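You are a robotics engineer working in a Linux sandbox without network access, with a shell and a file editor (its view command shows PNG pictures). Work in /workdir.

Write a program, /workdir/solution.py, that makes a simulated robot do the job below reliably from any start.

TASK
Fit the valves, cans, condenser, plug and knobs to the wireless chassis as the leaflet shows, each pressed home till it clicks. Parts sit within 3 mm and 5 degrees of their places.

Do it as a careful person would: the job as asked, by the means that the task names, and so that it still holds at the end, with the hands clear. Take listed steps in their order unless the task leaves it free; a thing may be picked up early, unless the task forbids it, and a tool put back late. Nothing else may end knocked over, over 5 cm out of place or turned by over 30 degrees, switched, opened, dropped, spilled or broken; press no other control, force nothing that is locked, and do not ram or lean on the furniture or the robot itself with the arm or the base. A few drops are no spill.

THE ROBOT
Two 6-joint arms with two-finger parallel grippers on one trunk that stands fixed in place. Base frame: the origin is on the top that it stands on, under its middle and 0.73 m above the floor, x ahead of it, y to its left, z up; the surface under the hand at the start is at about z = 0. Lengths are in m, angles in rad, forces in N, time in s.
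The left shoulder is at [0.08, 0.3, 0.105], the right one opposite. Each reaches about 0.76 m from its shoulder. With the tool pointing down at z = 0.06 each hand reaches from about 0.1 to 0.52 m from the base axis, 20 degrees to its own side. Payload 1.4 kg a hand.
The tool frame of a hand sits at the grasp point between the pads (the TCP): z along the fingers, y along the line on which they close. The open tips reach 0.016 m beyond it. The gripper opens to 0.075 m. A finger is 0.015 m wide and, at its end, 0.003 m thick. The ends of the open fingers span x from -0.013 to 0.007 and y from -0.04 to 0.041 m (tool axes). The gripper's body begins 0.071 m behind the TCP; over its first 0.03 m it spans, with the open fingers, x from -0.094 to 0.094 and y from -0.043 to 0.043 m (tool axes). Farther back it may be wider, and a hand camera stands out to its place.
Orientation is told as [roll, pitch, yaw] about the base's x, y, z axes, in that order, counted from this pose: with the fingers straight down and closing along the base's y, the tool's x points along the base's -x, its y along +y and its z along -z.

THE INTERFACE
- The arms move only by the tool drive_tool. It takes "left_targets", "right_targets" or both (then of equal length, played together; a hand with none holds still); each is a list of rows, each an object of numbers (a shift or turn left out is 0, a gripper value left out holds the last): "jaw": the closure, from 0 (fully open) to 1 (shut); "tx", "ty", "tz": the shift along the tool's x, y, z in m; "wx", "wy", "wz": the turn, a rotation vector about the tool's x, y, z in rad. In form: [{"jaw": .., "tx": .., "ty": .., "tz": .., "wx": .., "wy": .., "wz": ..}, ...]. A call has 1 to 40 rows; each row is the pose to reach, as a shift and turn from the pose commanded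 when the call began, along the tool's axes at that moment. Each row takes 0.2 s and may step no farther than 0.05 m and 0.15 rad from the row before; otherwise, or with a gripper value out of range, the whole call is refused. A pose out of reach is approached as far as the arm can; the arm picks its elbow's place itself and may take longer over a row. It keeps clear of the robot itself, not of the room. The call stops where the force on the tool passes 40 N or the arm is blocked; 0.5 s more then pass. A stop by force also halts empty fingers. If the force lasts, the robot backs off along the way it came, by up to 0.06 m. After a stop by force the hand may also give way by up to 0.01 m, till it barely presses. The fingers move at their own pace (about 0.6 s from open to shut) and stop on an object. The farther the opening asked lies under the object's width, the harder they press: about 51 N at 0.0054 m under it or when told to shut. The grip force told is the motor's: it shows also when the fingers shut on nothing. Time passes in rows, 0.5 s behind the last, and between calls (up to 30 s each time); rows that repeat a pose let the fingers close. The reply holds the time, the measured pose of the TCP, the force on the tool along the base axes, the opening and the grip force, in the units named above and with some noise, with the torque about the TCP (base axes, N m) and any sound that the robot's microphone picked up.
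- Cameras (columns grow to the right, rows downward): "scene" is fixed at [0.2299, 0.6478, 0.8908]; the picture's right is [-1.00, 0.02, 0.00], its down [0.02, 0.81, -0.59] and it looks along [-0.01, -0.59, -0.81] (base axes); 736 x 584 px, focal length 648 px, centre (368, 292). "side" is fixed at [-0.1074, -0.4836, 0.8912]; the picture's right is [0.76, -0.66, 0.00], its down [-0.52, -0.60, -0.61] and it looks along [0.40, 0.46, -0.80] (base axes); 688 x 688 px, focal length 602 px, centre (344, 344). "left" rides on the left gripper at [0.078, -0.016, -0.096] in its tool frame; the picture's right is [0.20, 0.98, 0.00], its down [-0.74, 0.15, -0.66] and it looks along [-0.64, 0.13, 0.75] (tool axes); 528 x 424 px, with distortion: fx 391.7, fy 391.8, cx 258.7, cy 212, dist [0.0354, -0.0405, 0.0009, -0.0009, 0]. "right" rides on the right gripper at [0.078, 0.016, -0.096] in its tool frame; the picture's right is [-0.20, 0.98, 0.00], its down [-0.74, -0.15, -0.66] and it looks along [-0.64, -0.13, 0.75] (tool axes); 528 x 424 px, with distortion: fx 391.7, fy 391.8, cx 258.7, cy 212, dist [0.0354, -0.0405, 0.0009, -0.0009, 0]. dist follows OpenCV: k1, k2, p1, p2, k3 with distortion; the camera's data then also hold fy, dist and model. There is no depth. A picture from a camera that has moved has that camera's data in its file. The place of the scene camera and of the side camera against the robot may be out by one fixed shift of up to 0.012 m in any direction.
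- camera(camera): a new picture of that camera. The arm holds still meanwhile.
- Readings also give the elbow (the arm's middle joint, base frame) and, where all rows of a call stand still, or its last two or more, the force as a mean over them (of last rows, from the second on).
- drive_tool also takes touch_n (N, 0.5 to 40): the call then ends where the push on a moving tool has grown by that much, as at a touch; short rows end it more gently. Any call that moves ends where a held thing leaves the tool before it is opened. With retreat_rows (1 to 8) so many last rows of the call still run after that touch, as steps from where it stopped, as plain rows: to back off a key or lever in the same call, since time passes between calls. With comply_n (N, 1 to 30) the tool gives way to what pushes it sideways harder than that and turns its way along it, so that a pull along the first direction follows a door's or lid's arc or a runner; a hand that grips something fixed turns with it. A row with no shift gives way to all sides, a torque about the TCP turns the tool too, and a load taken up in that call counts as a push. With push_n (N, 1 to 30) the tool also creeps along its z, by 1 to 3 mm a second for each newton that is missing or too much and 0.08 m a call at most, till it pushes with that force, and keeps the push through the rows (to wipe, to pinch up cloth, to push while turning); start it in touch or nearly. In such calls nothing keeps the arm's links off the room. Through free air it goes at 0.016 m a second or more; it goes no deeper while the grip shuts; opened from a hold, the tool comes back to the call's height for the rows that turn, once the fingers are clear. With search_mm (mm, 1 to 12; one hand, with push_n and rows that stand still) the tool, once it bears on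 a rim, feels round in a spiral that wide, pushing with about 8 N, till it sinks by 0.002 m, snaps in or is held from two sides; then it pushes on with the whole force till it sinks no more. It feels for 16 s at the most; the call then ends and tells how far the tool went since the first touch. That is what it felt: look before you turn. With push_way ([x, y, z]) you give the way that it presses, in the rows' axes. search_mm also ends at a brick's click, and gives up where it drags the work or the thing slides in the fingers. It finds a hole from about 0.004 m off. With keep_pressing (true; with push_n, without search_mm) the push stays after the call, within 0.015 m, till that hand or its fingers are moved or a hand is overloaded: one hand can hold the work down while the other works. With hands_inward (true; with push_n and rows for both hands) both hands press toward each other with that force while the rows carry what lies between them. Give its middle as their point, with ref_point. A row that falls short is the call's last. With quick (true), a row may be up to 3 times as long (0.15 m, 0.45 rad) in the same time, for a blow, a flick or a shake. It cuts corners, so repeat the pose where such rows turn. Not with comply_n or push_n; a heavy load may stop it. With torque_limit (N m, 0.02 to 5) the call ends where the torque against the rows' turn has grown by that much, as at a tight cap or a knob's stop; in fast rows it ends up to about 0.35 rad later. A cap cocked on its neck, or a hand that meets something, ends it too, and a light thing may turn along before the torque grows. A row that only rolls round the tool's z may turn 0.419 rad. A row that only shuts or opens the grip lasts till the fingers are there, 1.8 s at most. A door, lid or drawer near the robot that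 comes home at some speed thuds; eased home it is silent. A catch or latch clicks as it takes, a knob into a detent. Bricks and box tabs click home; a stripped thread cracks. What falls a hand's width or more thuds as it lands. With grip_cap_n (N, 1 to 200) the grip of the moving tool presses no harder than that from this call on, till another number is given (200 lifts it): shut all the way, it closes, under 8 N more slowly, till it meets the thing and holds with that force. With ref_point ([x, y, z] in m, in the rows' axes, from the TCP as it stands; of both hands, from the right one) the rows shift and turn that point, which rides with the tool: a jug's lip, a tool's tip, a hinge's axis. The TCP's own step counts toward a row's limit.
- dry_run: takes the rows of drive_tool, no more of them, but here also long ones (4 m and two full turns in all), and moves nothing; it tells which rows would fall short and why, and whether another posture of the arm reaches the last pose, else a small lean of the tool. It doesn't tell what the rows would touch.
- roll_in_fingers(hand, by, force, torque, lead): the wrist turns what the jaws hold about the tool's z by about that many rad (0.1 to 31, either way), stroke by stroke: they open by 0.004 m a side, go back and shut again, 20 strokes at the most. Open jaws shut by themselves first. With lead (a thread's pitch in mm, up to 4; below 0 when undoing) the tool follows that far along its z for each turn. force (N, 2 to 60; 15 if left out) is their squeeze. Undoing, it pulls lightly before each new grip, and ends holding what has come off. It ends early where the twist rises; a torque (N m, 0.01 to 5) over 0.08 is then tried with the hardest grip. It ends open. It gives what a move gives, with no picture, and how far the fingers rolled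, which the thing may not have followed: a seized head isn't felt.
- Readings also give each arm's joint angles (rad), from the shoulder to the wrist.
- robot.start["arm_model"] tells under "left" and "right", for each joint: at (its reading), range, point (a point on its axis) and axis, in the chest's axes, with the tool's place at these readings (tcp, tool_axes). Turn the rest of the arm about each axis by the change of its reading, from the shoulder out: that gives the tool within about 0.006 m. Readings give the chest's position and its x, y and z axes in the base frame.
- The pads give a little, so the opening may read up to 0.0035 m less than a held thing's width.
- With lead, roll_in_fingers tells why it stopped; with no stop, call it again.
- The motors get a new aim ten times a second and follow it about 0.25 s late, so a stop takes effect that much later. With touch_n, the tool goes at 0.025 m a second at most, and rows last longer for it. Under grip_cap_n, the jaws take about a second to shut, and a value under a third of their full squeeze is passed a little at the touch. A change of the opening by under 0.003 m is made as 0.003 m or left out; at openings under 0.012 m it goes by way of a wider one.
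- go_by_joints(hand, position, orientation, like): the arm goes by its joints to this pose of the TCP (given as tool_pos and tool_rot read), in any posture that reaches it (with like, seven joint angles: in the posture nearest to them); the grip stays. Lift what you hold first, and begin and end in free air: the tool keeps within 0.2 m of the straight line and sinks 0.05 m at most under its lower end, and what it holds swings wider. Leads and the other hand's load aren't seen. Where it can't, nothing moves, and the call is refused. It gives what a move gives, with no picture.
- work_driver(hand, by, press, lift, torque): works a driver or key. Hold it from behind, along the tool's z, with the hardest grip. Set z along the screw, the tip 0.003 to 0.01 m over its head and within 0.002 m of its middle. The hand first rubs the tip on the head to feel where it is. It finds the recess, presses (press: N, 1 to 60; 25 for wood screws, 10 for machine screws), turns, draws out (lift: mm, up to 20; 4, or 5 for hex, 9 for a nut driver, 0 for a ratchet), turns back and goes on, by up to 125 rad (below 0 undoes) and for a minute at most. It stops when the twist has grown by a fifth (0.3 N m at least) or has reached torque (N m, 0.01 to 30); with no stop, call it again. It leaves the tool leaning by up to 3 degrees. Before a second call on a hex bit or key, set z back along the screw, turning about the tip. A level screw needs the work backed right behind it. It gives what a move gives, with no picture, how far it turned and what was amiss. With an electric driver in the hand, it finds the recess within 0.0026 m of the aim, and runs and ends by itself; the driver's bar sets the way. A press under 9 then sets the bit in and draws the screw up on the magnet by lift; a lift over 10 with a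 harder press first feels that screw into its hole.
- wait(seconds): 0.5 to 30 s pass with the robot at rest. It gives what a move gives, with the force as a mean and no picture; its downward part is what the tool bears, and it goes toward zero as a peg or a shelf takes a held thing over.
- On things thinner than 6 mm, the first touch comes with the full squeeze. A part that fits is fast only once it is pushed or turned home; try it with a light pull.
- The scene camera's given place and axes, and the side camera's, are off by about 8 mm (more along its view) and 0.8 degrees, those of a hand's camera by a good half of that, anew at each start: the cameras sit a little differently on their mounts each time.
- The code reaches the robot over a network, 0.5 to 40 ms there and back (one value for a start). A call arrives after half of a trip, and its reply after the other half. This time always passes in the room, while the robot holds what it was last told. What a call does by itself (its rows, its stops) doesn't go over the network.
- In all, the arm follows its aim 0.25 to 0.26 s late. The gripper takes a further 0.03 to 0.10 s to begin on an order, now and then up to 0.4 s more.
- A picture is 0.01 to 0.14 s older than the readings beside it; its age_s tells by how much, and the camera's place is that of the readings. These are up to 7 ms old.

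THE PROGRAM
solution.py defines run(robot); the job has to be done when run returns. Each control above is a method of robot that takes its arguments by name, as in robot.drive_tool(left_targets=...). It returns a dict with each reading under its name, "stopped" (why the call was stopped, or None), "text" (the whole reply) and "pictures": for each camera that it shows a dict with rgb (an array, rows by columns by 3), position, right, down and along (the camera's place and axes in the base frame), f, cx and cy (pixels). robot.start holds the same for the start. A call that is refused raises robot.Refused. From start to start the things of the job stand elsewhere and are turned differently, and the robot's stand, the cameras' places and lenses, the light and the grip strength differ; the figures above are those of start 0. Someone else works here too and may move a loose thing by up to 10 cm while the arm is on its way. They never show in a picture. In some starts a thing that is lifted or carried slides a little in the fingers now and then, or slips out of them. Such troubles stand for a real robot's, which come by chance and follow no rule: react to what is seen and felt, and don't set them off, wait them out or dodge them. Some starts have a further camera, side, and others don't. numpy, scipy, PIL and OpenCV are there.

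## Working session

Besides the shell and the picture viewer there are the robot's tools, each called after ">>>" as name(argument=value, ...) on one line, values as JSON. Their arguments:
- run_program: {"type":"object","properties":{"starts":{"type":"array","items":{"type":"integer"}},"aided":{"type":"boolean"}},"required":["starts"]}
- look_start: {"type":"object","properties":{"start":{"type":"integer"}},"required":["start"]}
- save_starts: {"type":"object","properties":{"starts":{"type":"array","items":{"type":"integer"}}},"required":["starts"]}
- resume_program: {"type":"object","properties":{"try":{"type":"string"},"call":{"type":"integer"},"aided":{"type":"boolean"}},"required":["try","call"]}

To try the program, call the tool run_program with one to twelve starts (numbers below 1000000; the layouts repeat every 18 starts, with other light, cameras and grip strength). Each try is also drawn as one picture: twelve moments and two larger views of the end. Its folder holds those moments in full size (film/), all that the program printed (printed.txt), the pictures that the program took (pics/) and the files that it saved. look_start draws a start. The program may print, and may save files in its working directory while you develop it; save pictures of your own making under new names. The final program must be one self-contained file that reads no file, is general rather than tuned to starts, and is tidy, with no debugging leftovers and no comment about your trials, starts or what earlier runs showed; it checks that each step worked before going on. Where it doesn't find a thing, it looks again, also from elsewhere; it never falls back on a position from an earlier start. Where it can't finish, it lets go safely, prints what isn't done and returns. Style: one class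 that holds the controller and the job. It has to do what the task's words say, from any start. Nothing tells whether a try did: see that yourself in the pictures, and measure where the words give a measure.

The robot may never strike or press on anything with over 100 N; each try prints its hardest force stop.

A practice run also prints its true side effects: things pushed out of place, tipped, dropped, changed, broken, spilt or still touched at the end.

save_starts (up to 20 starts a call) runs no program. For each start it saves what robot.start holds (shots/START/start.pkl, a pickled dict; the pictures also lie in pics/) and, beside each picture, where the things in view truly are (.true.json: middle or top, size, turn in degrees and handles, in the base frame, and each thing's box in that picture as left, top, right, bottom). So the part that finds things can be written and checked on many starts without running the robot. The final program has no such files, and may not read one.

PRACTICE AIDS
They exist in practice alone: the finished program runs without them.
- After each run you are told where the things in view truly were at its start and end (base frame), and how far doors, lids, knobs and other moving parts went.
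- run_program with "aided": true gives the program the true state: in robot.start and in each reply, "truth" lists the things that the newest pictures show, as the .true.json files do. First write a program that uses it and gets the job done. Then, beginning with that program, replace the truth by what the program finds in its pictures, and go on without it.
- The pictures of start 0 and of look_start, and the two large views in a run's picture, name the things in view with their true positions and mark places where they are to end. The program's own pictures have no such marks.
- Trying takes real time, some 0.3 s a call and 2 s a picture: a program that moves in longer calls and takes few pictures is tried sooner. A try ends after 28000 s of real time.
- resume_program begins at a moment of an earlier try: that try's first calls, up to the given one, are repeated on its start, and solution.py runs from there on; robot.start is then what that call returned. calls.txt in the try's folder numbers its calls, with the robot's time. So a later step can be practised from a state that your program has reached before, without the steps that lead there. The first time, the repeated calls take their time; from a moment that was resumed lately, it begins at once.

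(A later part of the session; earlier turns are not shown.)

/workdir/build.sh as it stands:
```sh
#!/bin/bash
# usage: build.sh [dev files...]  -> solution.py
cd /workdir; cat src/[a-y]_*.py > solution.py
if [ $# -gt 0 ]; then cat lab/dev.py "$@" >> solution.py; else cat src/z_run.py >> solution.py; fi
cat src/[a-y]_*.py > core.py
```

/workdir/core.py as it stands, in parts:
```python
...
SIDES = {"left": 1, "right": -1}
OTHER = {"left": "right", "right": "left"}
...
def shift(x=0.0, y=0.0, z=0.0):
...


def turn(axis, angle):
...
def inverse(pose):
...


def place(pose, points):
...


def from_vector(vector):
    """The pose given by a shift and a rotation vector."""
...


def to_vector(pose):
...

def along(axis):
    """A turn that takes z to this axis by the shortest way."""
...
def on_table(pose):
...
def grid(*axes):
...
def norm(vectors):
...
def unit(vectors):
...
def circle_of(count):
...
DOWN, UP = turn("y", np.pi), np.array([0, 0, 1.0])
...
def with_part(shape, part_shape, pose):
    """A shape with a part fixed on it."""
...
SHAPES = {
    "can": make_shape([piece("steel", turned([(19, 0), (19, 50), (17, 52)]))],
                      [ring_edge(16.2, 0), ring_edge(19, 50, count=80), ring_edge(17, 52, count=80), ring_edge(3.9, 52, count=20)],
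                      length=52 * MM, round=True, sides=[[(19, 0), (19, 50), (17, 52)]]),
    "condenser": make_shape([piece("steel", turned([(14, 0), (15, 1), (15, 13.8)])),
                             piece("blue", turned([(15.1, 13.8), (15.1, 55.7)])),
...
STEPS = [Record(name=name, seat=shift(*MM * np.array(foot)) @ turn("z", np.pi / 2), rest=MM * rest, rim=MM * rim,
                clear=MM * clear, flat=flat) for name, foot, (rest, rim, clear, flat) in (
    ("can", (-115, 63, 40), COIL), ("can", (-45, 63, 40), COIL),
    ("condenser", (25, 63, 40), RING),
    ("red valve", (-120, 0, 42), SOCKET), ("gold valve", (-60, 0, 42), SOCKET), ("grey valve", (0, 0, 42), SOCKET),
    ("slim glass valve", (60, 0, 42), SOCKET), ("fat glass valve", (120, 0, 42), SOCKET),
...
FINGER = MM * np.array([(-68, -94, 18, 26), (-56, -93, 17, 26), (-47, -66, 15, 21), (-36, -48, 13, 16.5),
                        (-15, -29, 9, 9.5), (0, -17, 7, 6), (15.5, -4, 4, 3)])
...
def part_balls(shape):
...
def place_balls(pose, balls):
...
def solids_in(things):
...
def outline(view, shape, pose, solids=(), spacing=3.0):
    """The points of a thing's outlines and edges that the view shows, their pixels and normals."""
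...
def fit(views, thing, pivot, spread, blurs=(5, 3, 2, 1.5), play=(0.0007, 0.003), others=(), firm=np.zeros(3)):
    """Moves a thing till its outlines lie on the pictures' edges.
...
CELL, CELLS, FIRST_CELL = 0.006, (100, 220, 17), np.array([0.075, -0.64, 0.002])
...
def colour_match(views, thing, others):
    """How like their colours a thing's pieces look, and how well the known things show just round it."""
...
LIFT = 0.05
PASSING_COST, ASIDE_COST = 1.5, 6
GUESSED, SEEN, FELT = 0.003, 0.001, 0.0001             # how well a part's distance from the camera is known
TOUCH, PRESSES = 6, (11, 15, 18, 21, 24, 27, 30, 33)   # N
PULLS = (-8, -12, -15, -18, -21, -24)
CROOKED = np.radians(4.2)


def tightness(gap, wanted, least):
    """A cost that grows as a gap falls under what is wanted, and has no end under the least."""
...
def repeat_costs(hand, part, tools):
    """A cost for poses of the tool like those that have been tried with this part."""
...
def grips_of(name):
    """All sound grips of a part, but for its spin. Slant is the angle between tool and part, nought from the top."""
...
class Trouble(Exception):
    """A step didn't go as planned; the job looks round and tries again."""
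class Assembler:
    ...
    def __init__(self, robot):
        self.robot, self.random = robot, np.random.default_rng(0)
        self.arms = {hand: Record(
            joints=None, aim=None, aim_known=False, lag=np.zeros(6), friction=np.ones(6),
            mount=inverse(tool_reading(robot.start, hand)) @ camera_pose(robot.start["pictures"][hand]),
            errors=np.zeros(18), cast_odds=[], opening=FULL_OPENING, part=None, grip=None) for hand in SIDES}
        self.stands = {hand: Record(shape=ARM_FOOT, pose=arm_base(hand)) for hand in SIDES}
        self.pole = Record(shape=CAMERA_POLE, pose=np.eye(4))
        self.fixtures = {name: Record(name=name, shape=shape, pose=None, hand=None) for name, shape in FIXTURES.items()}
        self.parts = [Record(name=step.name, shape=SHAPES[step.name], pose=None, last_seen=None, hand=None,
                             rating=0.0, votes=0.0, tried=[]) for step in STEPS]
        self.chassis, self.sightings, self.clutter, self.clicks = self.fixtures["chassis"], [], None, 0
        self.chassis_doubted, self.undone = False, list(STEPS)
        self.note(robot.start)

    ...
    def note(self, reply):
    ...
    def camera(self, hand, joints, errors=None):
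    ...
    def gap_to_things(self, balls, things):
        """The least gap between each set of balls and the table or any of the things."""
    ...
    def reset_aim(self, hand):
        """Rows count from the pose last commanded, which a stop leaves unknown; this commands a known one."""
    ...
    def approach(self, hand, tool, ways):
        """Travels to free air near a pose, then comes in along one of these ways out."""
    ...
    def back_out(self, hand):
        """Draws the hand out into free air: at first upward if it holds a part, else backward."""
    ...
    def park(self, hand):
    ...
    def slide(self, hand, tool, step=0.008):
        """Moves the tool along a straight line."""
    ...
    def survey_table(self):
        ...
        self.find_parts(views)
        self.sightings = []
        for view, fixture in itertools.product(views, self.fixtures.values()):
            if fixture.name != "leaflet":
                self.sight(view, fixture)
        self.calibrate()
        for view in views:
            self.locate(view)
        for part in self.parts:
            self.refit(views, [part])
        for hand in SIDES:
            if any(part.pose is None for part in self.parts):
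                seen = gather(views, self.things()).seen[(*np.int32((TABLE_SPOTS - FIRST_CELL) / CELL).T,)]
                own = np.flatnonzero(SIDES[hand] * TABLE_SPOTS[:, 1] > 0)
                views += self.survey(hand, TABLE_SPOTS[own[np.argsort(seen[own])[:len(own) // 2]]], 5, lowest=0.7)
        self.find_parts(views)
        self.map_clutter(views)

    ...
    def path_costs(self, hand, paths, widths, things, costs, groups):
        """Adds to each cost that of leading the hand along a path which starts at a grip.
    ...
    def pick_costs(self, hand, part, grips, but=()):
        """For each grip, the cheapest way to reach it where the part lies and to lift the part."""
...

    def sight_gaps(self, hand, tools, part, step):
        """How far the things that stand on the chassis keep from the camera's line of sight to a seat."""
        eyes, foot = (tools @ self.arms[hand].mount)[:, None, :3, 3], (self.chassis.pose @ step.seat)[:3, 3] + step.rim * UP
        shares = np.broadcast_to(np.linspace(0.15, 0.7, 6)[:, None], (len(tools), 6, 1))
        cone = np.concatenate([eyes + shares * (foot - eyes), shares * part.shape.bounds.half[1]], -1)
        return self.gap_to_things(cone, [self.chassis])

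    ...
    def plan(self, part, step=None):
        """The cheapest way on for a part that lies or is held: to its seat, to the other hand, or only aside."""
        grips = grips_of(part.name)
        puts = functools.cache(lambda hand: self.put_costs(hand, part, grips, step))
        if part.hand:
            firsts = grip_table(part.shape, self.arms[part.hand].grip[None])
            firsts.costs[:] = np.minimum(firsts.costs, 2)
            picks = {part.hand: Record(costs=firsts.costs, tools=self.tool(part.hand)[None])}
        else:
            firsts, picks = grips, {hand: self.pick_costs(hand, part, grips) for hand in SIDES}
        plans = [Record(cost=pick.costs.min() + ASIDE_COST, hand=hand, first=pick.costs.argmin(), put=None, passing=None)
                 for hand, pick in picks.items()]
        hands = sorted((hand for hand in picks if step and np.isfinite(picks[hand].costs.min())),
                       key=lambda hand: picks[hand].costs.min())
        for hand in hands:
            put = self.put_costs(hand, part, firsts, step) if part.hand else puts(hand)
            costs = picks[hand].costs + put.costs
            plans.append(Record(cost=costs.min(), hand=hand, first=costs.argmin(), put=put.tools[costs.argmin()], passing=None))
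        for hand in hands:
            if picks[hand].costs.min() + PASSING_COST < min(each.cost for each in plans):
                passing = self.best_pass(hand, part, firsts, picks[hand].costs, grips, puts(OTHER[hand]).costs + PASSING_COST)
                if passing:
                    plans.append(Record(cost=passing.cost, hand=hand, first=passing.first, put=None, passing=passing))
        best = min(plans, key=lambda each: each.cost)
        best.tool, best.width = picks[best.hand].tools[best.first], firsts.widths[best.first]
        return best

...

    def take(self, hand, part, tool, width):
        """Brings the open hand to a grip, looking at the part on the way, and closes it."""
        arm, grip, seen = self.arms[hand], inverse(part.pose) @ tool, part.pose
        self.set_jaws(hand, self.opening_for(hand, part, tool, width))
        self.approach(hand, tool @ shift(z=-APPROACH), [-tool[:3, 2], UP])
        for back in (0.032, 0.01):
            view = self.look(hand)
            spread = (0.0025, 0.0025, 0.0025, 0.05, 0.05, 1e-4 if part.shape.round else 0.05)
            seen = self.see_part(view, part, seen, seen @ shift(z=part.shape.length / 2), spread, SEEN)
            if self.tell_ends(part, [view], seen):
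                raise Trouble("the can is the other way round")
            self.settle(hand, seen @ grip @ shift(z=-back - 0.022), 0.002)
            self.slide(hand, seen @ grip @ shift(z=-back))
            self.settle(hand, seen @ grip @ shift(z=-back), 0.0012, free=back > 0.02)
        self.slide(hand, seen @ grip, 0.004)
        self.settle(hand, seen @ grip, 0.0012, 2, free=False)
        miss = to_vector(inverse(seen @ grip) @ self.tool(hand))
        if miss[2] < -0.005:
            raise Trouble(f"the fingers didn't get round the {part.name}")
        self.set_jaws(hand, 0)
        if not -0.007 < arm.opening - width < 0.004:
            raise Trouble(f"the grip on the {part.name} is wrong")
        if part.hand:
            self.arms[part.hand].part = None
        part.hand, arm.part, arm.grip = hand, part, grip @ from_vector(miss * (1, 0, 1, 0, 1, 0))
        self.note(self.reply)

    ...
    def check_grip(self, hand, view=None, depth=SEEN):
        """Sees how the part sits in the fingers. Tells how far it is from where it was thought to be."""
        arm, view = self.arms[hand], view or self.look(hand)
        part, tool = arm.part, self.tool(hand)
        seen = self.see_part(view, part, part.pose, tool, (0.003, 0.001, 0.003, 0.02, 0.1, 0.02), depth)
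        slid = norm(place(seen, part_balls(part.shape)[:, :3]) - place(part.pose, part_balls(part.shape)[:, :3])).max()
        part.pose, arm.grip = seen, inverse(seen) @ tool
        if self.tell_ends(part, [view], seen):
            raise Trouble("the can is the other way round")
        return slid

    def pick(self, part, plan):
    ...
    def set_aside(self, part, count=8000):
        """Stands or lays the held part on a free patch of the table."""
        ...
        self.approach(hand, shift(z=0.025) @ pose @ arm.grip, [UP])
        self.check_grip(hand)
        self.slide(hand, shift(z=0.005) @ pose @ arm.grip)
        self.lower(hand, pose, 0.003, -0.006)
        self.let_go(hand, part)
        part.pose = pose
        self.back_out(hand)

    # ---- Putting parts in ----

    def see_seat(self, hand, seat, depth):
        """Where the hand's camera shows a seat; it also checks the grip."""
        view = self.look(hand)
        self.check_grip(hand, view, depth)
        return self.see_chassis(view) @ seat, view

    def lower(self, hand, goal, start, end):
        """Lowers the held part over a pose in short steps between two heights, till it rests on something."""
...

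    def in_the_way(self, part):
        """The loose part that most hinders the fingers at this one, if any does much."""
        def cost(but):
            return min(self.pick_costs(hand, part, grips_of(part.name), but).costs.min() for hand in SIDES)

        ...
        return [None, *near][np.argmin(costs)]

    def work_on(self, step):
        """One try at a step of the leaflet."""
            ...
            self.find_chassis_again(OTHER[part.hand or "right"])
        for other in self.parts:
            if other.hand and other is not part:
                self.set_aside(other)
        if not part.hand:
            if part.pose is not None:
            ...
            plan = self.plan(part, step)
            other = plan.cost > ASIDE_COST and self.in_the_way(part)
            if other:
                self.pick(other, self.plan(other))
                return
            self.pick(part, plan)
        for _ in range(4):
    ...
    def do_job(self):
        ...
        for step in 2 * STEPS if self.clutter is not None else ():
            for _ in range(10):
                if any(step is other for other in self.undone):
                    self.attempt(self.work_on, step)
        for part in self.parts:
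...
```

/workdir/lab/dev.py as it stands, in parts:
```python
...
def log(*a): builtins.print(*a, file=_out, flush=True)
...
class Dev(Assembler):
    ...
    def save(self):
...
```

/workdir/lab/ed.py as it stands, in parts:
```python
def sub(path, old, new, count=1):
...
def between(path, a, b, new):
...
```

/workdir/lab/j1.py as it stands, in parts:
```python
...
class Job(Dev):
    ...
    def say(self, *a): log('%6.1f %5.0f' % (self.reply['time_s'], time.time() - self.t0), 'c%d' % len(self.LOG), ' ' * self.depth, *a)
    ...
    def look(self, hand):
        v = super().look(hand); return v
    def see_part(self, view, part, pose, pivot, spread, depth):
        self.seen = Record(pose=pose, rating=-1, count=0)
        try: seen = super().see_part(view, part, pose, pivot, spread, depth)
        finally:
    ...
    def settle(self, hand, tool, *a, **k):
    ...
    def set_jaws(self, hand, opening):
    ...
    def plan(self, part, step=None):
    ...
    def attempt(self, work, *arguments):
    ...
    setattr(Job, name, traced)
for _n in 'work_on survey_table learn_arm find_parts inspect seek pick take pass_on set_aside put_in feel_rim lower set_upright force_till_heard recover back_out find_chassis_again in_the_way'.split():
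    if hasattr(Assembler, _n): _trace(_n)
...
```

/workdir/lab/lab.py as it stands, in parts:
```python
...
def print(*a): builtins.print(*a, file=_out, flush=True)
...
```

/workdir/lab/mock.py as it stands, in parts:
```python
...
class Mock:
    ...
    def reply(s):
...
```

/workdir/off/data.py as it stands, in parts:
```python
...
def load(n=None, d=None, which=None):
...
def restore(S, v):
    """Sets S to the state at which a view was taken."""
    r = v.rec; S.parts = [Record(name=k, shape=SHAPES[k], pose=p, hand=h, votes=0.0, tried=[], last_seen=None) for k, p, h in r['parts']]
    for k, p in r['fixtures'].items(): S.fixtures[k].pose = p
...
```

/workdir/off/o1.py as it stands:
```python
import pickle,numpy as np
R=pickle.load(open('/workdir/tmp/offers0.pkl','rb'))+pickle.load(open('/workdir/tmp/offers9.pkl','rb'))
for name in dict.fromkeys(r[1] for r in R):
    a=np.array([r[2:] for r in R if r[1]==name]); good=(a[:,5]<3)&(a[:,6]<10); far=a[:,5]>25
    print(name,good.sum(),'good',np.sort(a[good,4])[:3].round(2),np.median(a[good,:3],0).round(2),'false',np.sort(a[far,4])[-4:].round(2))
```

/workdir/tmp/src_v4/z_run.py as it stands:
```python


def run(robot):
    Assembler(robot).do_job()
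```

```bash
cd /workdir && mkdir -p tmp/src_v5 && cp src/*.py tmp/src_v5/ && python3 - <<'E'
import sys; sys.path.insert(0,'/workdir/lab')
from ed import *
sub('b_x', "PASSING_COST, ASIDE_COST = 1.5, 6\n", "ROLL = 0.014         # how far a part is rolled clear; the fingertips go twice as far\nPASSING_COST, ASIDE_COST = 1.5, 6\n")
sub('c_', "rating=0.0, votes=0.0, tried=[])", "rating=0.0, votes=0.0, tried=[], setbacks=0)")
sub('e_', "            firsts.costs[:] = np.minimum(firsts.costs, 2)\n", "            firsts.costs[:], firsts.widths[:] = np.minimum(firsts.costs, 2), self.arms[part.hand].opening + 0.0015\n")
sub('e_', "    def sight_gaps(", '''    def least_pick_cost(self, part, but=()):
        return min(30, *(self.pick_costs(hand, part, grips_of(part.name), but).costs.min() for hand in SIDES))

    def rolls_of(self, part):
        """Yields ways to roll a lying part to either side under the shut fingertips, with the cost of its grip there."""
        corners, things = place(part.pose, part_balls(part.shape)[:, :3]), self.things(but=[part])
        lying = on_table(part.pose @ turn("y", -np.pi / 2))
        top = np.r_[(part.pose @ shift(z=0.6 * part.shape.length))[:2, 3], corners[:, 2].max()]
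        leans, spins = grid((0, 0.25, 0.5), circle_of(12))
        for side in (-1, 1) if abs(part.pose[2, 2]) < 0.5 else ():
            way = side * ROLL * lying[:3, 1]
            rolled = Record(name=part.name, shape=part.shape, pose=shift(*way) @ part.pose, tried=[])
            upper = place_balls(rolled.pose, part_balls(part.shape))[corners[:, 2] > corners[:, 2].mean() - 0.004]
            cost = self.least_pick_cost(rolled, [part]) + 10 * tightness(self.gap_to_things(upper, things) + 0.004, 0.006, 0)
            tools = shift(*top - 0.25 * way - lying[:3, 3]) @ lying @ turn("x", -side * leans) @ turn("z", spins)
            tools = tools @ DOWN @ shift(z=-FINGER[-1, 0])
            paths = np.stack([shift(*step) @ tools for step in (0 * UP, 0.02 * UP, 2 * way, 2 * way + LIFT * UP)], 1)
            for hand in SIDES:
                costs = cost + 0.5 * leans + repeat_costs(hand, part, tools)
                best = self.path_costs(hand, paths, np.zeros(len(tools)), things, costs, 1)
                yield Record(cost=best.costs[0], hand=hand, tool=best.tools[0], way=way)

    def sight_gaps(''')
between('f_', "    def in_the_way(", "    def work_on(", '''    def clear_way(self, part):
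        """Lifts off a loose part that hinders the fingers at this one, or rolls this one clear, if that helps much."""
        choices = [(self.least_pick_cost(part) - 2, None)]
        if choices[0][0] > 0:
            choices += [(self.least_pick_cost(part, [other]) + self.least_pick_cost(other), functools.partial(self.move_aside, other))
                        for other in self.things(but=[part, *self.fixtures.values()])
                        if norm(other.pose[:3, 3] - part.pose[:3, 3]) < 0.15]
            choices += [(roll.cost + 1, functools.partial(self.roll_clear, part, roll)) for roll in self.rolls_of(part)]
        work = min(choices, key=lambda each: each[0])[1]
        if work:
            work()
        return work is not None

''')
sub('f_', '''        for other in self.parts:
            if other.hand and other is not part:
                self.set_aside(other)
''', '''        part.setbacks = part.setbacks + 1 if part.hand else 0
        for other in self.parts:
            if other.hand and (other is not part or part.setbacks > 2):
                self.set_aside(other)
''')
sub('f_', '''            other = plan.cost > ASIDE_COST and self.in_the_way(part)
            if other:
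                self.pick(other, self.plan(other))
                return
''', '''            if plan.cost > ASIDE_COST and self.clear_way(part):
                return
''')
sub('f_', "    # ---- Putting parts in ----\n", '''    def move_aside(self, part):
        self.pick(part, self.plan(part))
        self.set_aside(part)

    def roll_clear(self, part, roll):
        """Rests the shut fingertips on a lying part and draws them sideways, so that it rolls along."""
        hand = roll.hand
        self.park(OTHER[hand])
        part.tried.append((hand, roll.tool))
        self.set_jaws(hand, 0.001)
        self.approach(hand, shift(z=0.03) @ roll.tool, [UP, -roll.tool[:3, 2]])
        seen, middle = self.see_loose(self.look(hand), part, part.pose), shift(z=part.shape.length / 2)
        tool = shift(*(seen @ middle - part.pose @ middle)[:3, 3]) @ roll.tool
        self.slide(hand, shift(z=0.007) @ tool)
        self.settle(hand, shift(z=0.007) @ tool)
        self.slide(hand, shift(z=-0.003) @ tool, 0.002)
        for share in (0.7, 1.4, 2):
            self.slide(hand, shift(*share * roll.way - 0.005 * UP) @ tool, 0.002)
        part.pose = shift(*1.2 * roll.way) @ part.pose
        self.slide(hand, shift(z=0.03) @ self.tool(hand), 0.004)
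        self.back_out(hand)

    # ---- Putting parts in ----
''')
sub('f_', '''            spread = (0.0025, 0.0025, 0.0025, 0.05, 0.05, 1e-4 if part.shape.round else 0.05)
            seen = self.see_part(view, part, seen, seen @ shift(z=part.shape.length / 2), spread, SEEN)
''', '''            seen = self.see_loose(view, part, seen)
''')
sub('f_', "    def take(self, hand", '''    def see_loose(self, view, part, pose):
        spread = (0.0025, 0.0025, 0.0025, 0.05, 0.05, 1e-4 if part.shape.round else 0.05)
        return self.see_part(view, part, pose, pose @ shift(z=part.shape.length / 2), spread, SEEN)

    def take(self, hand''')
sub('f_', '''        seen = self.see_part(view, part, part.pose, tool, (0.003, 0.001, 0.003, 0.02, 0.1, 0.02), depth)
''', '''        slips = [np.r_[far * unit(-tool[2, :3] * (1, 0, 1)), 0, swing, 0] for far in (0.006, 0.012) for swing in (0, -0.3, 0.3)]
        seen = self.see_part(view, part, part.pose, tool, (0.003, 0.001, 0.003, 0.02, 0.1, 0.02), depth, slips)
''')
between('d_', "    def see_part(", None, '''    def see_part(self, view, part, pose, pivot, spread, depth, jumps=()):
        """Where one view shows a part that is about at this pose.

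        It may stray from there about the pivot's axes by the spread, but only by depth along the line of sight,
        unless it fits far better after one of the jumps. A part that is mostly hidden is taken to be there.
        """
        others, best, ray = self.things(but=[part]), Record(rating=-1), unit(pivot[:3, 3] - view.camera[:3, 3])
        if len(outline(view, part.shape, pose, solids_in(others))[0]) < 0.45 * len(outline(view, part.shape, pose)[0]):
            return pose
        steps = np.vstack([np.zeros(6), 2 * np.diag(spread), -2 * np.diag(spread)])
        steps[:, :3] -= np.outer(steps[:, :3] @ (ray @ pivot[:3, :3]), ray @ pivot[:3, :3])
        steps = steps[np.r_[True, np.tile(np.array(spread) > np.repeat((0.0015, 0.04), 3), 2)]]
        narrow, wide = (2.5, 2, 1.7, 1.3), (7, 5, 3.5, 2.5, 1.7, 1.3)
        trials = [(np.zeros(6), narrow, 0)] + [(step, wide, 0.02) for step in steps] + [(jump, wide, 0.06) for jump in jumps]
        for step, blurs, margin in trials:
            if best.rating + margin < 0.95:
                guess = Record(shape=part.shape, pose=pivot @ from_vector(step) @ inverse(pivot) @ pose)
                found = fit([view], guess, pivot, spread, blurs, (0.0002, 0.001), others, ray / depth)
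                found.rating = 0.7 * found.match + 0.3 * colour_match([view], found, others)[0]
                best = found if found.rating > best.rating + margin else best
        self.seen = best
        if best.rating < 0.55:
            raise Trouble(f"the {part.name} isn't where it was")
        return best.pose
''')
sub('f_', '''            for _ in range(10):
                if any(step is other for other in self.undone):
''', '''            for _ in range(ATTEMPTS):
                if any(step is other for other in self.undone) and self.reply["time_s"] < PATIENCE:
''')
sub('f_', '''        for part in self.parts:
            if part.hand:
                self.attempt(self.set_aside, part)
''', '''        for part in 3 * self.parts:
            if part.hand:
                self.attempt(self.set_aside, part)
''')
sub('b_x', "CROOKED = np.radians(4.2)\n", "CROOKED = np.radians(4.2)\nATTEMPTS, PATIENCE = 16, 9000                          # for each step; s for the whole job\n")
sub('/workdir/lab/j1.py', "def see_part(self, view, part, pose, pivot, spread, depth):", "def see_part(self, view, part, pose, pivot, spread, depth, jumps=()):")
sub('/workdir/lab/j1.py', "super().see_part(view, part, pose, pivot, spread, depth)", "super().see_part(view, part, pose, pivot, spread, depth, jumps)")
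sub('/workdir/lab/j1.py', "in_the_way'", "clear_way roll_clear move_aside'")
sub('/workdir/off/data.py', "tried=[], last_seen=None)", "tried=[], last_seen=None, setbacks=0)")
E
./build.sh lab/j1.py; cd off; OMP_NUM_THREADS=1 python3 - <<'E'
from data import *
import time
S,V=load(d='/workdir/runs/025_start3',which=[143,146]); v=V[-1]; restore(S,v)
S.clutter=np.full(CELLS,0.1)
p=[p for p in S.parts if 'slim' in p.name][0]
t=time.time(); print(S.least_pick_cost(p))
for r in S.rolls_of(p): print(r.cost,r.hand,r.way,r.tool[:3,3],r.tool[:3,2], r.tool[:3,0])
print(p.pose, time.time()-t)
# slip test
S,V=load(d='/workdir/runs/025_start2',which=[160,161,162,163,164,165]); v=V[-1]; restore(S,v)
p=[p for p in S.parts if p.hand][0]; p.pose=v.rec['seen'][0][1]; S.arms['right'].grip=inverse(p.pose)@S.tool('right'); before=p.pose
print(S.check_grip('right',v), S.seen.rating, to_vector(inverse(S.tool('right'))@p.pose@inverse(before)@S.tool('right')), np.degrees(np.arccos(p.pose[2,2])))
E
```

```text
30
inf left [-0.0059 -0.0127 -0.    ] [0.3021 0.1381 0.0448] [ 0. -0. -1.] [-0.9077  0.4196 -0.    ]
inf right [-0.0059 -0.0127 -0.    ] [0.3021 0.1381 0.0448] [ 0. -0. -1.] [-0.9077  0.4196 -0.    ]
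0.6531643375030695 left [0.0059 0.0127 0.    ] [0.2992 0.1317 0.0448] [ 0.  0. -1.] [-0.4196 -0.9077 -0.    ]
inf right [0.0059 0.0127 0.    ] [0.2992 0.1317 0.0448] [ 0. -0. -1.] [-0.9077  0.4196 -0.    ]
[[-0.0043  0.4196  0.9077  0.2527]
 [ 0.008   0.9077 -0.4196  0.1571]
 [-1.      0.0055 -0.0073  0.015 ]
 [ 0.      0.      0.      1.    ]] 5.313525438308716
0.0119376323750344 0.97840665579163 [-0.0004  0.0011  0.0112 -0.0081  0.0379  0.0138] 86.90060138747852
```

```bash
cd /workdir && grep -n -E " 99[01]\.| 98[0-9]\." runs/025_start3/calls.txt | cut -c1-150 | head; head -3 runs/025_start3/calls.txt | cut -c1-200; cat lab/o1.py; python3 - <<'E'
import pickle
L=pickle.load(open('/workdir/runs/025_start3/log.pkl','rb'))
print([(i,v['time']) for i,v in enumerate(L['views']) if 970<v['time']<1000])
E
```

```text
556:556 982.1 s drive_tool
557:557 982.1 s camera
558:558 986.7 s drive_tool
559:559 987.4 s drive_tool
560:560 987.4 s camera
561:561 991.0 s drive_tool
562:562 991.0 s camera
1 0.8 s go_by_joints
2 2.5 s drive_tool
3 3.2 s go_by_joints
ORDER = {1:[8,9,10],12:[8,10,0],7:[8,11,2],10:[8,3]}
[(140, 976.9), (141, 982.1), (142, 987.4), (143, 991.0)]
```

```bash
cd /workdir && cat > lab/r1.py <<'E'

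def run(robot):
    import os, glob
    n = int(os.getcwd().split('start')[-1].split('_')[0]); d, k, steps = RESUME[n]
    L = pickle.load(open(f'/workdir/runs/{d}/log.pkl', 'rb')); r = L['views'][k]
    J = Job(Record(start=pickle.load(open(f'/workdir/shots/{n % 18}/start.pkl', 'rb')))); J.robot = robot
    J.parts = [Record(name=name, shape=SHAPES[name], pose=p, hand=h, votes=1.0, tried=[], last_seen=None, setbacks=0, rating=0.85) for name, p, h in r['parts']]
    for name, p in r['fixtures'].items(): J.fixtures[name].pose = p
    for h, a in J.arms.items():
        a.errors, a.mount, a.joints = r['errors'][h], L['mounts'][h], None
        if h in r['grips']: a.part = [p for p in J.parts if p.hand == h][0]; a.grip = r['grips'][h][1]
    for i in r['done']: J.chassis.shape = with_part(J.chassis.shape, SHAPES[STEPS[i].name], STEPS[i].seat)
    J.undone = [STEPS[i] for i in steps]; J.clutter = np.full(CELLS, 0.1); J.note(robot.start)
    for h in SIDES: J.reset_aim(h)
    J.wake = lambda: None
    try: J.do_job()
    except SystemError: print('gave up')
    except Exception: log(traceback.format_exc()); print(traceback.format_exc()[-600:])
    finally: J.say('END', [s.name for s in J.undone]); J.save()
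E
echo "RESUME = {3: ('025_start3', 143, [6])}" > lab/o2.py; ./build.sh lab/j1.py lab/r1.py lab/o2.py
```

```text
(no output)
```

>>> resume_program(try="025_start3", call=561, aided=true)

```text
start 3: the program ran to its end; ended at 1172 s after 106 calls; force stops 0; side effects: none; picture: runs/026_start3/film.png
truly, at the start (base frame, m): wireless chassis middle [0.31, 0.01, 0.04], turned 153.0 degrees; red valve middle [0.204, 0.354, 0.015], turned 120.0 degrees; gold valve middle [0.415, 0.228, 0.053], turned -90.0 degrees; grey valve middle [0.415, 0.312, 0.044], turned -90.0 degrees; slim glass valve middle [0.308, 0.193, 0.025], turned 101.0 degrees; fat glass valve middle [0.34, 0.27, 0.05], turned -90.0 degrees; screening can middle [0.426, -0.183, 0.029], turned -38.0 degrees; screening can middle [0.392, -0.295, 0.029], turned -34.0 degrees; blue condenser middle [0.475, -0.33, 0.02], turned 1.0 degrees; brown knob middle [0.265, -0.225, 0.02], turned -90.0 degrees; cream knob middle [0.33, -0.186, 0.02], turned 26.0 degrees; brown knob middle [0.253, -0.29, 0.02], turned 88.0 degrees; black voltage plug middle [0.272, -0.173, 0.01], turned 180.0 degrees; valve board middle [0.34, 0.27, 0.01], turned -90.0 degrees; knob board middle [0.34, -0.275, 0.011], turned -90.0 degrees; checked cloth middle [0.329, 0.477, 0.022], its own corners [[0.297, 0.388, 0.001], [0.413, 0.452, 0.001], [0.427, 0.48, 0.001], [0.192, 0.529, 0.001]], 28% lying open
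truly, at the end (base frame, m): wireless chassis middle [0.31, 0.01, 0.04], turned 153.0 degrees; red valve middle [0.417, -0.044, 0.081], turned 33.0 degrees; gold valve middle [0.364, -0.017, 0.085], turned -122.0 degrees; grey valve middle [0.31, 0.01, 0.076], turned -88.0 degrees; slim glass valve middle [0.257, 0.038, 0.086], turned -146.0 degrees; fat glass valve middle [0.34, 0.27, 0.05], turned -90.0 degrees; screening can middle [0.384, -0.098, 0.066], turned -179.0 degrees; screening can middle [0.322, -0.067, 0.066], turned -95.0 degrees; blue condenser middle [0.259, -0.035, 0.07], turned 143.0 degrees; brown knob middle [0.265, -0.225, 0.02], turned -90.0 degrees; cream knob middle [0.33, -0.186, 0.02], turned 26.0 degrees; brown knob middle [0.253, -0.29, 0.02], turned 88.0 degrees; black voltage plug middle [0.272, -0.173, 0.01], turned 180.0 degrees; checked cloth middle [0.329, 0.477, 0.022], its own corners [[0.297, 0.388, 0.001], [0.413, 0.452, 0.001], [0.427, 0.48, 0.001], [0.192, 0.529, 0.001]], 28% lying open; yellow shirt middle [0.317, -0.479, 0.024], its own corners (two of the hem, then the upper outer ends) [[0.221, -0.466, 0.005], [0.403, -0.391, 0.003], [0.36, -0.454, 0.008], [0.323, -0.534, 0.003]], the middle of its top edge [0.293, -0.413, 0.001], 20% lying open; valve board middle [0.34, 0.27, 0.01], turned -90.0 degrees
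All parts are fitted.
```

```bash
cd /workdir; grep -v -E "nudge|settle|chassis off" runs/026_start3/out.txt | cut -c1-170 | head -40
```

```text
 992.5     1 c4  WORK_ON slim glass valve
 992.5     1 c4   INSPECT slim glass valve
1008.5    15 c9    accept slim glass valve rating 0.96 [0.2919 0.1391 0.015 ] tilt 91 votes 1.0 moved 0.8
1008.5    17 c9   plan slim glass valve left ASIDE cost inf (-180, 2) w 25.8 None
1008.5    17 c9   CLEAR_WAY slim glass valve
1008.5    27 c9    ROLL_CLEAR slim glass valve
1022.3    35 c10     jaws left 1.0 -> 0.0 41.8
1028.9    40 c13     see v3 slim glass valve rating 0.99 n 95 moved [0.9 -1.4 1.0 mm | -0.4 -0.7 -0.0 deg] tilt 90.3 ('T', [-9, -1, 0], 90)
1042.7    53 c20     BACK_OUT left
1042.7    53 c20  WORK_ON slim glass valve
1042.7    53 c20   INSPECT slim glass valve
1057.8    65 c24    accept slim glass valve rating 0.95 [0.2971 0.1472 0.0151] tilt 91 votes 1.0 moved 7.4
1057.8    76 c24   plan slim glass valve left pass cost 3.0 (80, 9) w 25.8 (20, 67)
1057.8    76 c24   PICK slim glass valve
1057.8    76 c24    TAKE left slim glass valve
1070.5    84 c25     jaws left 31.8 -> 31.9 0.0
1074.9    87 c26     see v7 slim glass valve rating 0.99 n 129 moved [0.3 0.1 -1.3 mm | -0.1 0.8 -0.0 deg] tilt 92.0 ('T', [-10, 1, 0], 90)
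1076.5    89 c27     see v8 slim glass valve rating 0.99 n 132 moved [-0.4 -0.6 0.2 mm | 0.1 -0.1 -0.0 deg] tilt 92.0 ('T', [-10, 0, 0], 90)
1081.1    94 c30     jaws left 0.0 -> 24.8 55.1
1083.4    97 c32    BACK_OUT left
1084.7    99 c33    see v9 slim glass valve rating 0.96 n 99 moved [-0.4 0.1 0.2 mm | -0.1 0.3 -0.1 deg] tilt 92.9 ('T', [-10, 1, 1], 91)
1084.7   102 c33   plan slim glass valve left pass cost 1.9 (80, 9) w 26.3 (20, 67)
1084.7   102 c33   PASS_ON slim glass valve
1092.3   111 c34    see v10 slim glass valve rating 0.97 n 95 moved [0.0 -0.0 0.3 mm | 0.1 -1.0 -0.5 deg] tilt 50.6 ('T', [-8, -1, 0], 50)
1092.3   111 c34    TAKE right slim glass valve
1093.7   113 c35     jaws right 47.0 -> 46.0 0.1
1099.0   122 c37     see v11 slim glass valve rating 0.94 n 125 moved [-1.5 -1.4 -1.4 mm | 0.5 -1.0 -0.0 deg] tilt 50.3 ('T', [-9, 2, -1], 50)
1104.0   128 c41     see v12 slim glass valve rating 0.93 n 161 moved [-0.3 2.0 -0.1 mm | -0.3 -1.1 -0.0 deg] tilt 49.3 ('T', [-7, 3, 1], 50)
1111.2   138 c46     jaws right 0.0 -> 28.1 56.2
1112.7   139 c48    jaws left 44.4 -> 44.9 0.0
1115.0   142 c49    BACK_OUT left
1120.5   149 c51    see v13 slim glass valve rating 0.92 n 198 moved [-0.9 -0.3 0.2 mm | 0.2 0.9 -0.1 deg] tilt 48.6 ('T', [-8, 3, 1], 50)
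1120.5   149 c51   plan slim glass valve right put cost 0.0 (21, 67) w 29.6 None
1120.5   149 c51   PUT_IN slim glass valve slim glass valve
1125.3   156 c52    see v14 slim glass valve rating 0.96 n 204 moved [2.3 -0.1 -1.4 mm | -0.3 -1.8 0.1 deg] tilt 1.3 ('T', [-6, 0, -1], 1)
1125.3   156 c52    part against seat [2.2 0.3 34.7 mm | 0.4 1.3 0.2 deg] ('TRUE', [1.2, 3.1, 36.0], 1, 0.077, 64)
1128.1   161 c54    FEEL_RIM right slim glass valve
1128.1   162 c54     see v15 slim glass valve rating 0.96 n 208 moved [0.6 0.1 -0.6 mm | 0.0 -0.6 -0.2 deg] tilt 0.8 ('T', [-6, -1, -1], 1)
1128.1   162 c54     part against seat [1.3 0.6 17.3 mm | 0.7 -0.1 0.5 deg] ('TRUE', [0.4, 0.5, 18.0], 1, 0.06, 64)
1128.1   162 c54     LOWER right
```

```bash
cd /workdir && sed -i 's/part.pose = shift(\*1.2 \* roll.way) @ part.pose/part.pose = shift(*roll.way) @ part.pose/' src/f_job.py; grep -H -E "TROUBLE|LOSE|heard.*thud" runs/02[45]_start*/out.txt | grep -v -E "no way to grip|grip on the plug is wrong" | sed 's/runs.//; s/.out.txt//' | cut -c1-190
```

```text
024_start0: 616.2   860 c236  TROUBLE Trouble('a pose was out of reach') drive:1016 < slide:1170 < pick:1726 < work_on:1908
024_start11:1209.0  1739 c536  TROUBLE Trouble('stopped in row 9 (left hand): the held thing left the tool; the commanded pose is now the measured one') drive:1016 < slide:1170 < pick:1726 <
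024_start11:1212.0  1741 c539   LOSE fat glass valve left
024_start11:1764.3  2519 c826  TROUBLE Trouble("the brown knob isn't where it was") see_part:1536 < see_part:2008 < check_grip:1713 < see_seat:1774 < see_seat:2019 < set_upright:1818 < put_i
024_start14: 807.2  1116 c344    LOSE grey valve None
024_start14:1471.2  2152 c722  TROUBLE Trouble("the plug didn't click") put_in:1867 < work_on:1912
024_start6: 526.5   727 c193  TROUBLE Trouble('stopped in row 9 (right hand): the held thing left the tool; the commanded pose is now the measured one') drive:1016 < slide:1170 < pick:1726 <
024_start6: 529.6   729 c196   LOSE condenser right
024_start6: 885.1  1223 c351  TROUBLE Trouble('stopped in row 7 (left hand): the held thing left the tool; the commanded pose is now the measured one') drive:1016 < follow:1084 < travel:1075
024_start6: 888.2  1225 c354   LOSE gold valve left
024_start6:1537.8  2154 c700  TROUBLE Trouble("the plug didn't click") put_in:1867 < work_on:1912
024_start9: 944.7  1310 c410  TROUBLE Trouble("the grey valve didn't click") put_in:1867 < work_on:1912
024_start9:1195.8  1665 c551  TROUBLE Trouble("the fingers didn't get round the fat glass valve") take:1694 < pick:1725 < work_on:1908
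025_start15: 342.3   464 c106    LOSE can None
025_start3: 938.6  1197 c416    LOSE slim glass valve None
```

```bash
cd /workdir && f() { awk -v a=$2 -v b=$3 '$1+0>=a && $1+0<=b || /heard/ && $2+0>=a && $2+0<=b' runs/$1/out.txt | grep -v -E "nudge|settle|chassis off" | cut -c1-175; echo; }; f 024_start6 870 960 | head -30; f 024_start11 1755 1790 | head -30;  f 025_start15 320 400 | head -12
```

```text
 876.0  1203 c347     jaws left 0.0 -> 24.8 57.6
 878.4  1211 c349    BACK_OUT left
 878.4  1211 c349    see v110 gold valve rating 0.96 n 195 moved [1.4 0.3 0.0 mm | 0.2 0.2 0.5 deg] tilt 89.8 ('T', [-9, -3, 2], 90)
 878.4  1215 c349   plan gold valve left pass cost 1.9 (-90, 10) w 25.8 (30, 64)
 878.4  1215 c349   PASS_ON gold valve
 885.1  1223 c351  TROUBLE Trouble('stopped in row 7 (left hand): the held thing left the tool; the commanded pose is now the measured one') drive:1016 < follow:1084 < travel:
 885.1  1223 c351  RECOVER
 887.4  1225 c353   BACK_OUT right
 888.2  1225 c354   LOSE gold valve left
 889.7  1227 c355   jaws left 10.0 -> 10.1 0.1
 889.7  1227 c355   BACK_OUT left
 889.7  1227 c355  WORK_ON gold valve
 889.7  1227 c355   SEEK gold valve
 920.2  1253 c363    accept fat glass valve rating 0.93 [0.3573 0.2256 0.0302] tilt 90 votes 0.0 moved 0.5
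 920.2  1253 c363    FIND_PARTS
 920.2  1255 c363     accept gold valve rating 0.94 [0.369  0.3291 0.0271] tilt 90 votes 0.0 
 920.2  1255 c363  WORK_ON gold valve
 920.2  1255 c363   INSPECT gold valve
 937.5  1270 c367    accept gold valve rating 0.95 [0.3691 0.3295 0.0273] tilt 91 votes 0.0 moved 0.5
 937.5  1270 c367    accept grey valve rating 0.88 [0.4227 0.3058 0.0445] tilt 3 votes 0.0 moved 0.4
 937.5  1283 c367   plan gold valve left pass cost 1.9 (100, 6) w 25.8 (30, 64)
 937.5  1283 c367   PICK gold valve
 937.5  1283 c367    TAKE left gold valve
 951.1  1292 c368     jaws left 37.8 -> 38.0 0.0
 958.8  1299 c370     see v119 gold valve rating 0.96 n 150 moved [-0.9 0.7 0.7 mm | 0.3 -0.5 -0.0 deg] tilt 90.1 ('T', [-10, -4, 1], 90)

1761.9  2513 c824    SET_UPRIGHT right brown knob
1761.9  2513 c824     see v226 brown knob rating 0.95 n 44 moved [-0.0 -0.0 -0.0 mm | 0.3 0.5 -0.1 deg] tilt 2.1 ('T', [5, -1, -2], 2)
1761.9  2513 c824     part against seat [0.6 0.6 0.4 mm | -2.1 0.3 -0.1 deg] ('TRUE', [0.5, -0.4, 2.0], 2, 0.047, 347)
1761.9  2513 c824     see v226 brown knob rating 0.95 n 47 moved [0.2 -0.0 0.6 mm | 0.2 0.4 0.0 deg] tilt 2.0 ('T', [4, -2, -1], 2)
1761.9  2513 c824     STANCE brown knob held [0.2 -0.0 1.0 mm | -1.9 0.7 -0.0 deg] tilt 2.0 ('TRUE', [0.5, -0.4, 2.0], 2, 0.047, 347)
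1764.3  2519 c826     see v227 brown knob rating 0.00 n 1 moved [0.0 0.0 0.0 mm | 0.0 0.0 0.0 deg] tilt 0.8 ('T', [4, 0, -1], 0)
1764.3  2519 c826  TROUBLE Trouble("the brown knob isn't where it was") see_part:1536 < see_part:2008 < check_grip:1713 < see_seat:1774 < see_seat:2019 < set_upright:1818 < pu
1764.3  2519 c826  RECOVER
1766.8  2523 c828   BACK_OUT left
1767.5  2525 c829   BACK_OUT right
1769.5  2528 c830  WORK_ON brown knob
1769.5  2528 c830   plan brown knob right put cost 0.8 (9, 19) w 27.0 None
1769.5  2528 c830   PUT_IN brown knob brown knob
1771.8  2531 c831    see v228 brown knob rating 0.96 n 153 moved [0.6 0.2 -0.7 mm | -0.3 0.2 0.1 deg] tilt 0.7 ('T', [4, -1, 0], 1)
1771.8  2531 c831    part against seat [-0.9 -1.8 36.3 mm | 0.2 1.3 1.0 deg] ('TRUE', [1.6, 0.5, 36.0], 1, 0.081, 318)
1777.8  2538 c836    FEEL_RIM right brown knob
1777.8  2539 c836     see v229 brown knob rating 0.96 n 156 moved [0.2 0.1 -0.2 mm | -0.3 0.1 0.1 deg] tilt 0.8 ('T', [3, -1, 1], 1)
1777.8  2539 c836     part against seat [1.1 0.1 19.8 mm | 0.2 0.1 -0.1 deg] ('TRUE', [-1.5, -0.2, 19.0], 1, 0.065, 317)
1777.8  2539 c836     LOWER right
1786.1  2551 c843     see v230 brown knob rating 0.97 n 155 moved [0.0 -0.0 -0.0 mm | -0.1 -0.0 0.0 deg] tilt 1.5 ('T', [5, -2, 0], 1)
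1786.1  2551 c843     part against seat [-5.3 1.1 13.7 mm | -0.4 -0.0 0.0 deg] ('TRUE', [4.1, -3.9, 13.0], 1, 0.059, 317)
1786.1  2551 c843     see v230 brown knob rating 0.96 n 150 moved [-0.0 -0.0 -0.1 mm | 0.1 -0.0 0.0 deg] tilt 1.5 ('T', [5, -1, -1], 1)
1786.1  2551 c843     see v230 brown knob rating 0.96 n 151 moved [0.0 0.0 -0.0 mm | 0.0 0.0 0.0 deg] tilt 1.5 ('T', [5, -1, -1], 1)
1788.7  2555 c845    see v231 brown knob rating 0.95 n 153 moved [0.0 -0.0 -0.0 mm | -0.1 -0.2 0.0 deg] tilt 1.4 ('T', [5, -1, 0], 2)
1788.7  2555 c845    part against seat [1.2 -2.2 16.1 mm | -0.7 -0.3 -0.1 deg] ('TRUE', [0.8, 2.6, 16.0], 2, 0.062, 317)
1788.7  2555 c845    LOWER right

 321.1   447 c100  WORK_ON can
 321.1   447 c100   INSPECT can
 342.3   464 c106    LOSE can None
 342.3   464 c106    accept condenser rating 0.80 [ 0.5078 -0.3735  0.0155] tilt 91 votes 0.0 moved 1.7
 342.3   464 c106   SEEK can
 368.1   485 c114    accept condenser rating 0.81 [ 0.5071 -0.3728  0.0153] tilt 90 votes 0.0 moved 1.0
 368.1   486 c114    accept plug rating 0.90 [ 0.2339 -0.2704  0.017 ] tilt 91 votes 0.0 moved 1.5
 368.1   486 c114    accept brown knob rating 0.89 [ 0.2854 -0.4167  0.0202] tilt 1 votes 0.0 moved 0.9
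 368.1   486 c114    accept cream knob rating 0.93 [ 0.3454 -0.2492  0.0201] tilt 0 votes 0.0 moved 1.2
 368.1   486 c114    accept brown knob rating 0.90 [ 0.2595 -0.3627  0.0201] tilt 1 votes 0.0 moved 0.8
 368.1   486 c114    FIND_PARTS
 368.1   488 c114     accept can rating 0.90 [ 0.4092 -0.3514  0.0292] tilt 91 votes 1.8 
```

```bash
cd /workdir && ./build.sh lab/j1.py
```

```text
(no output)
```

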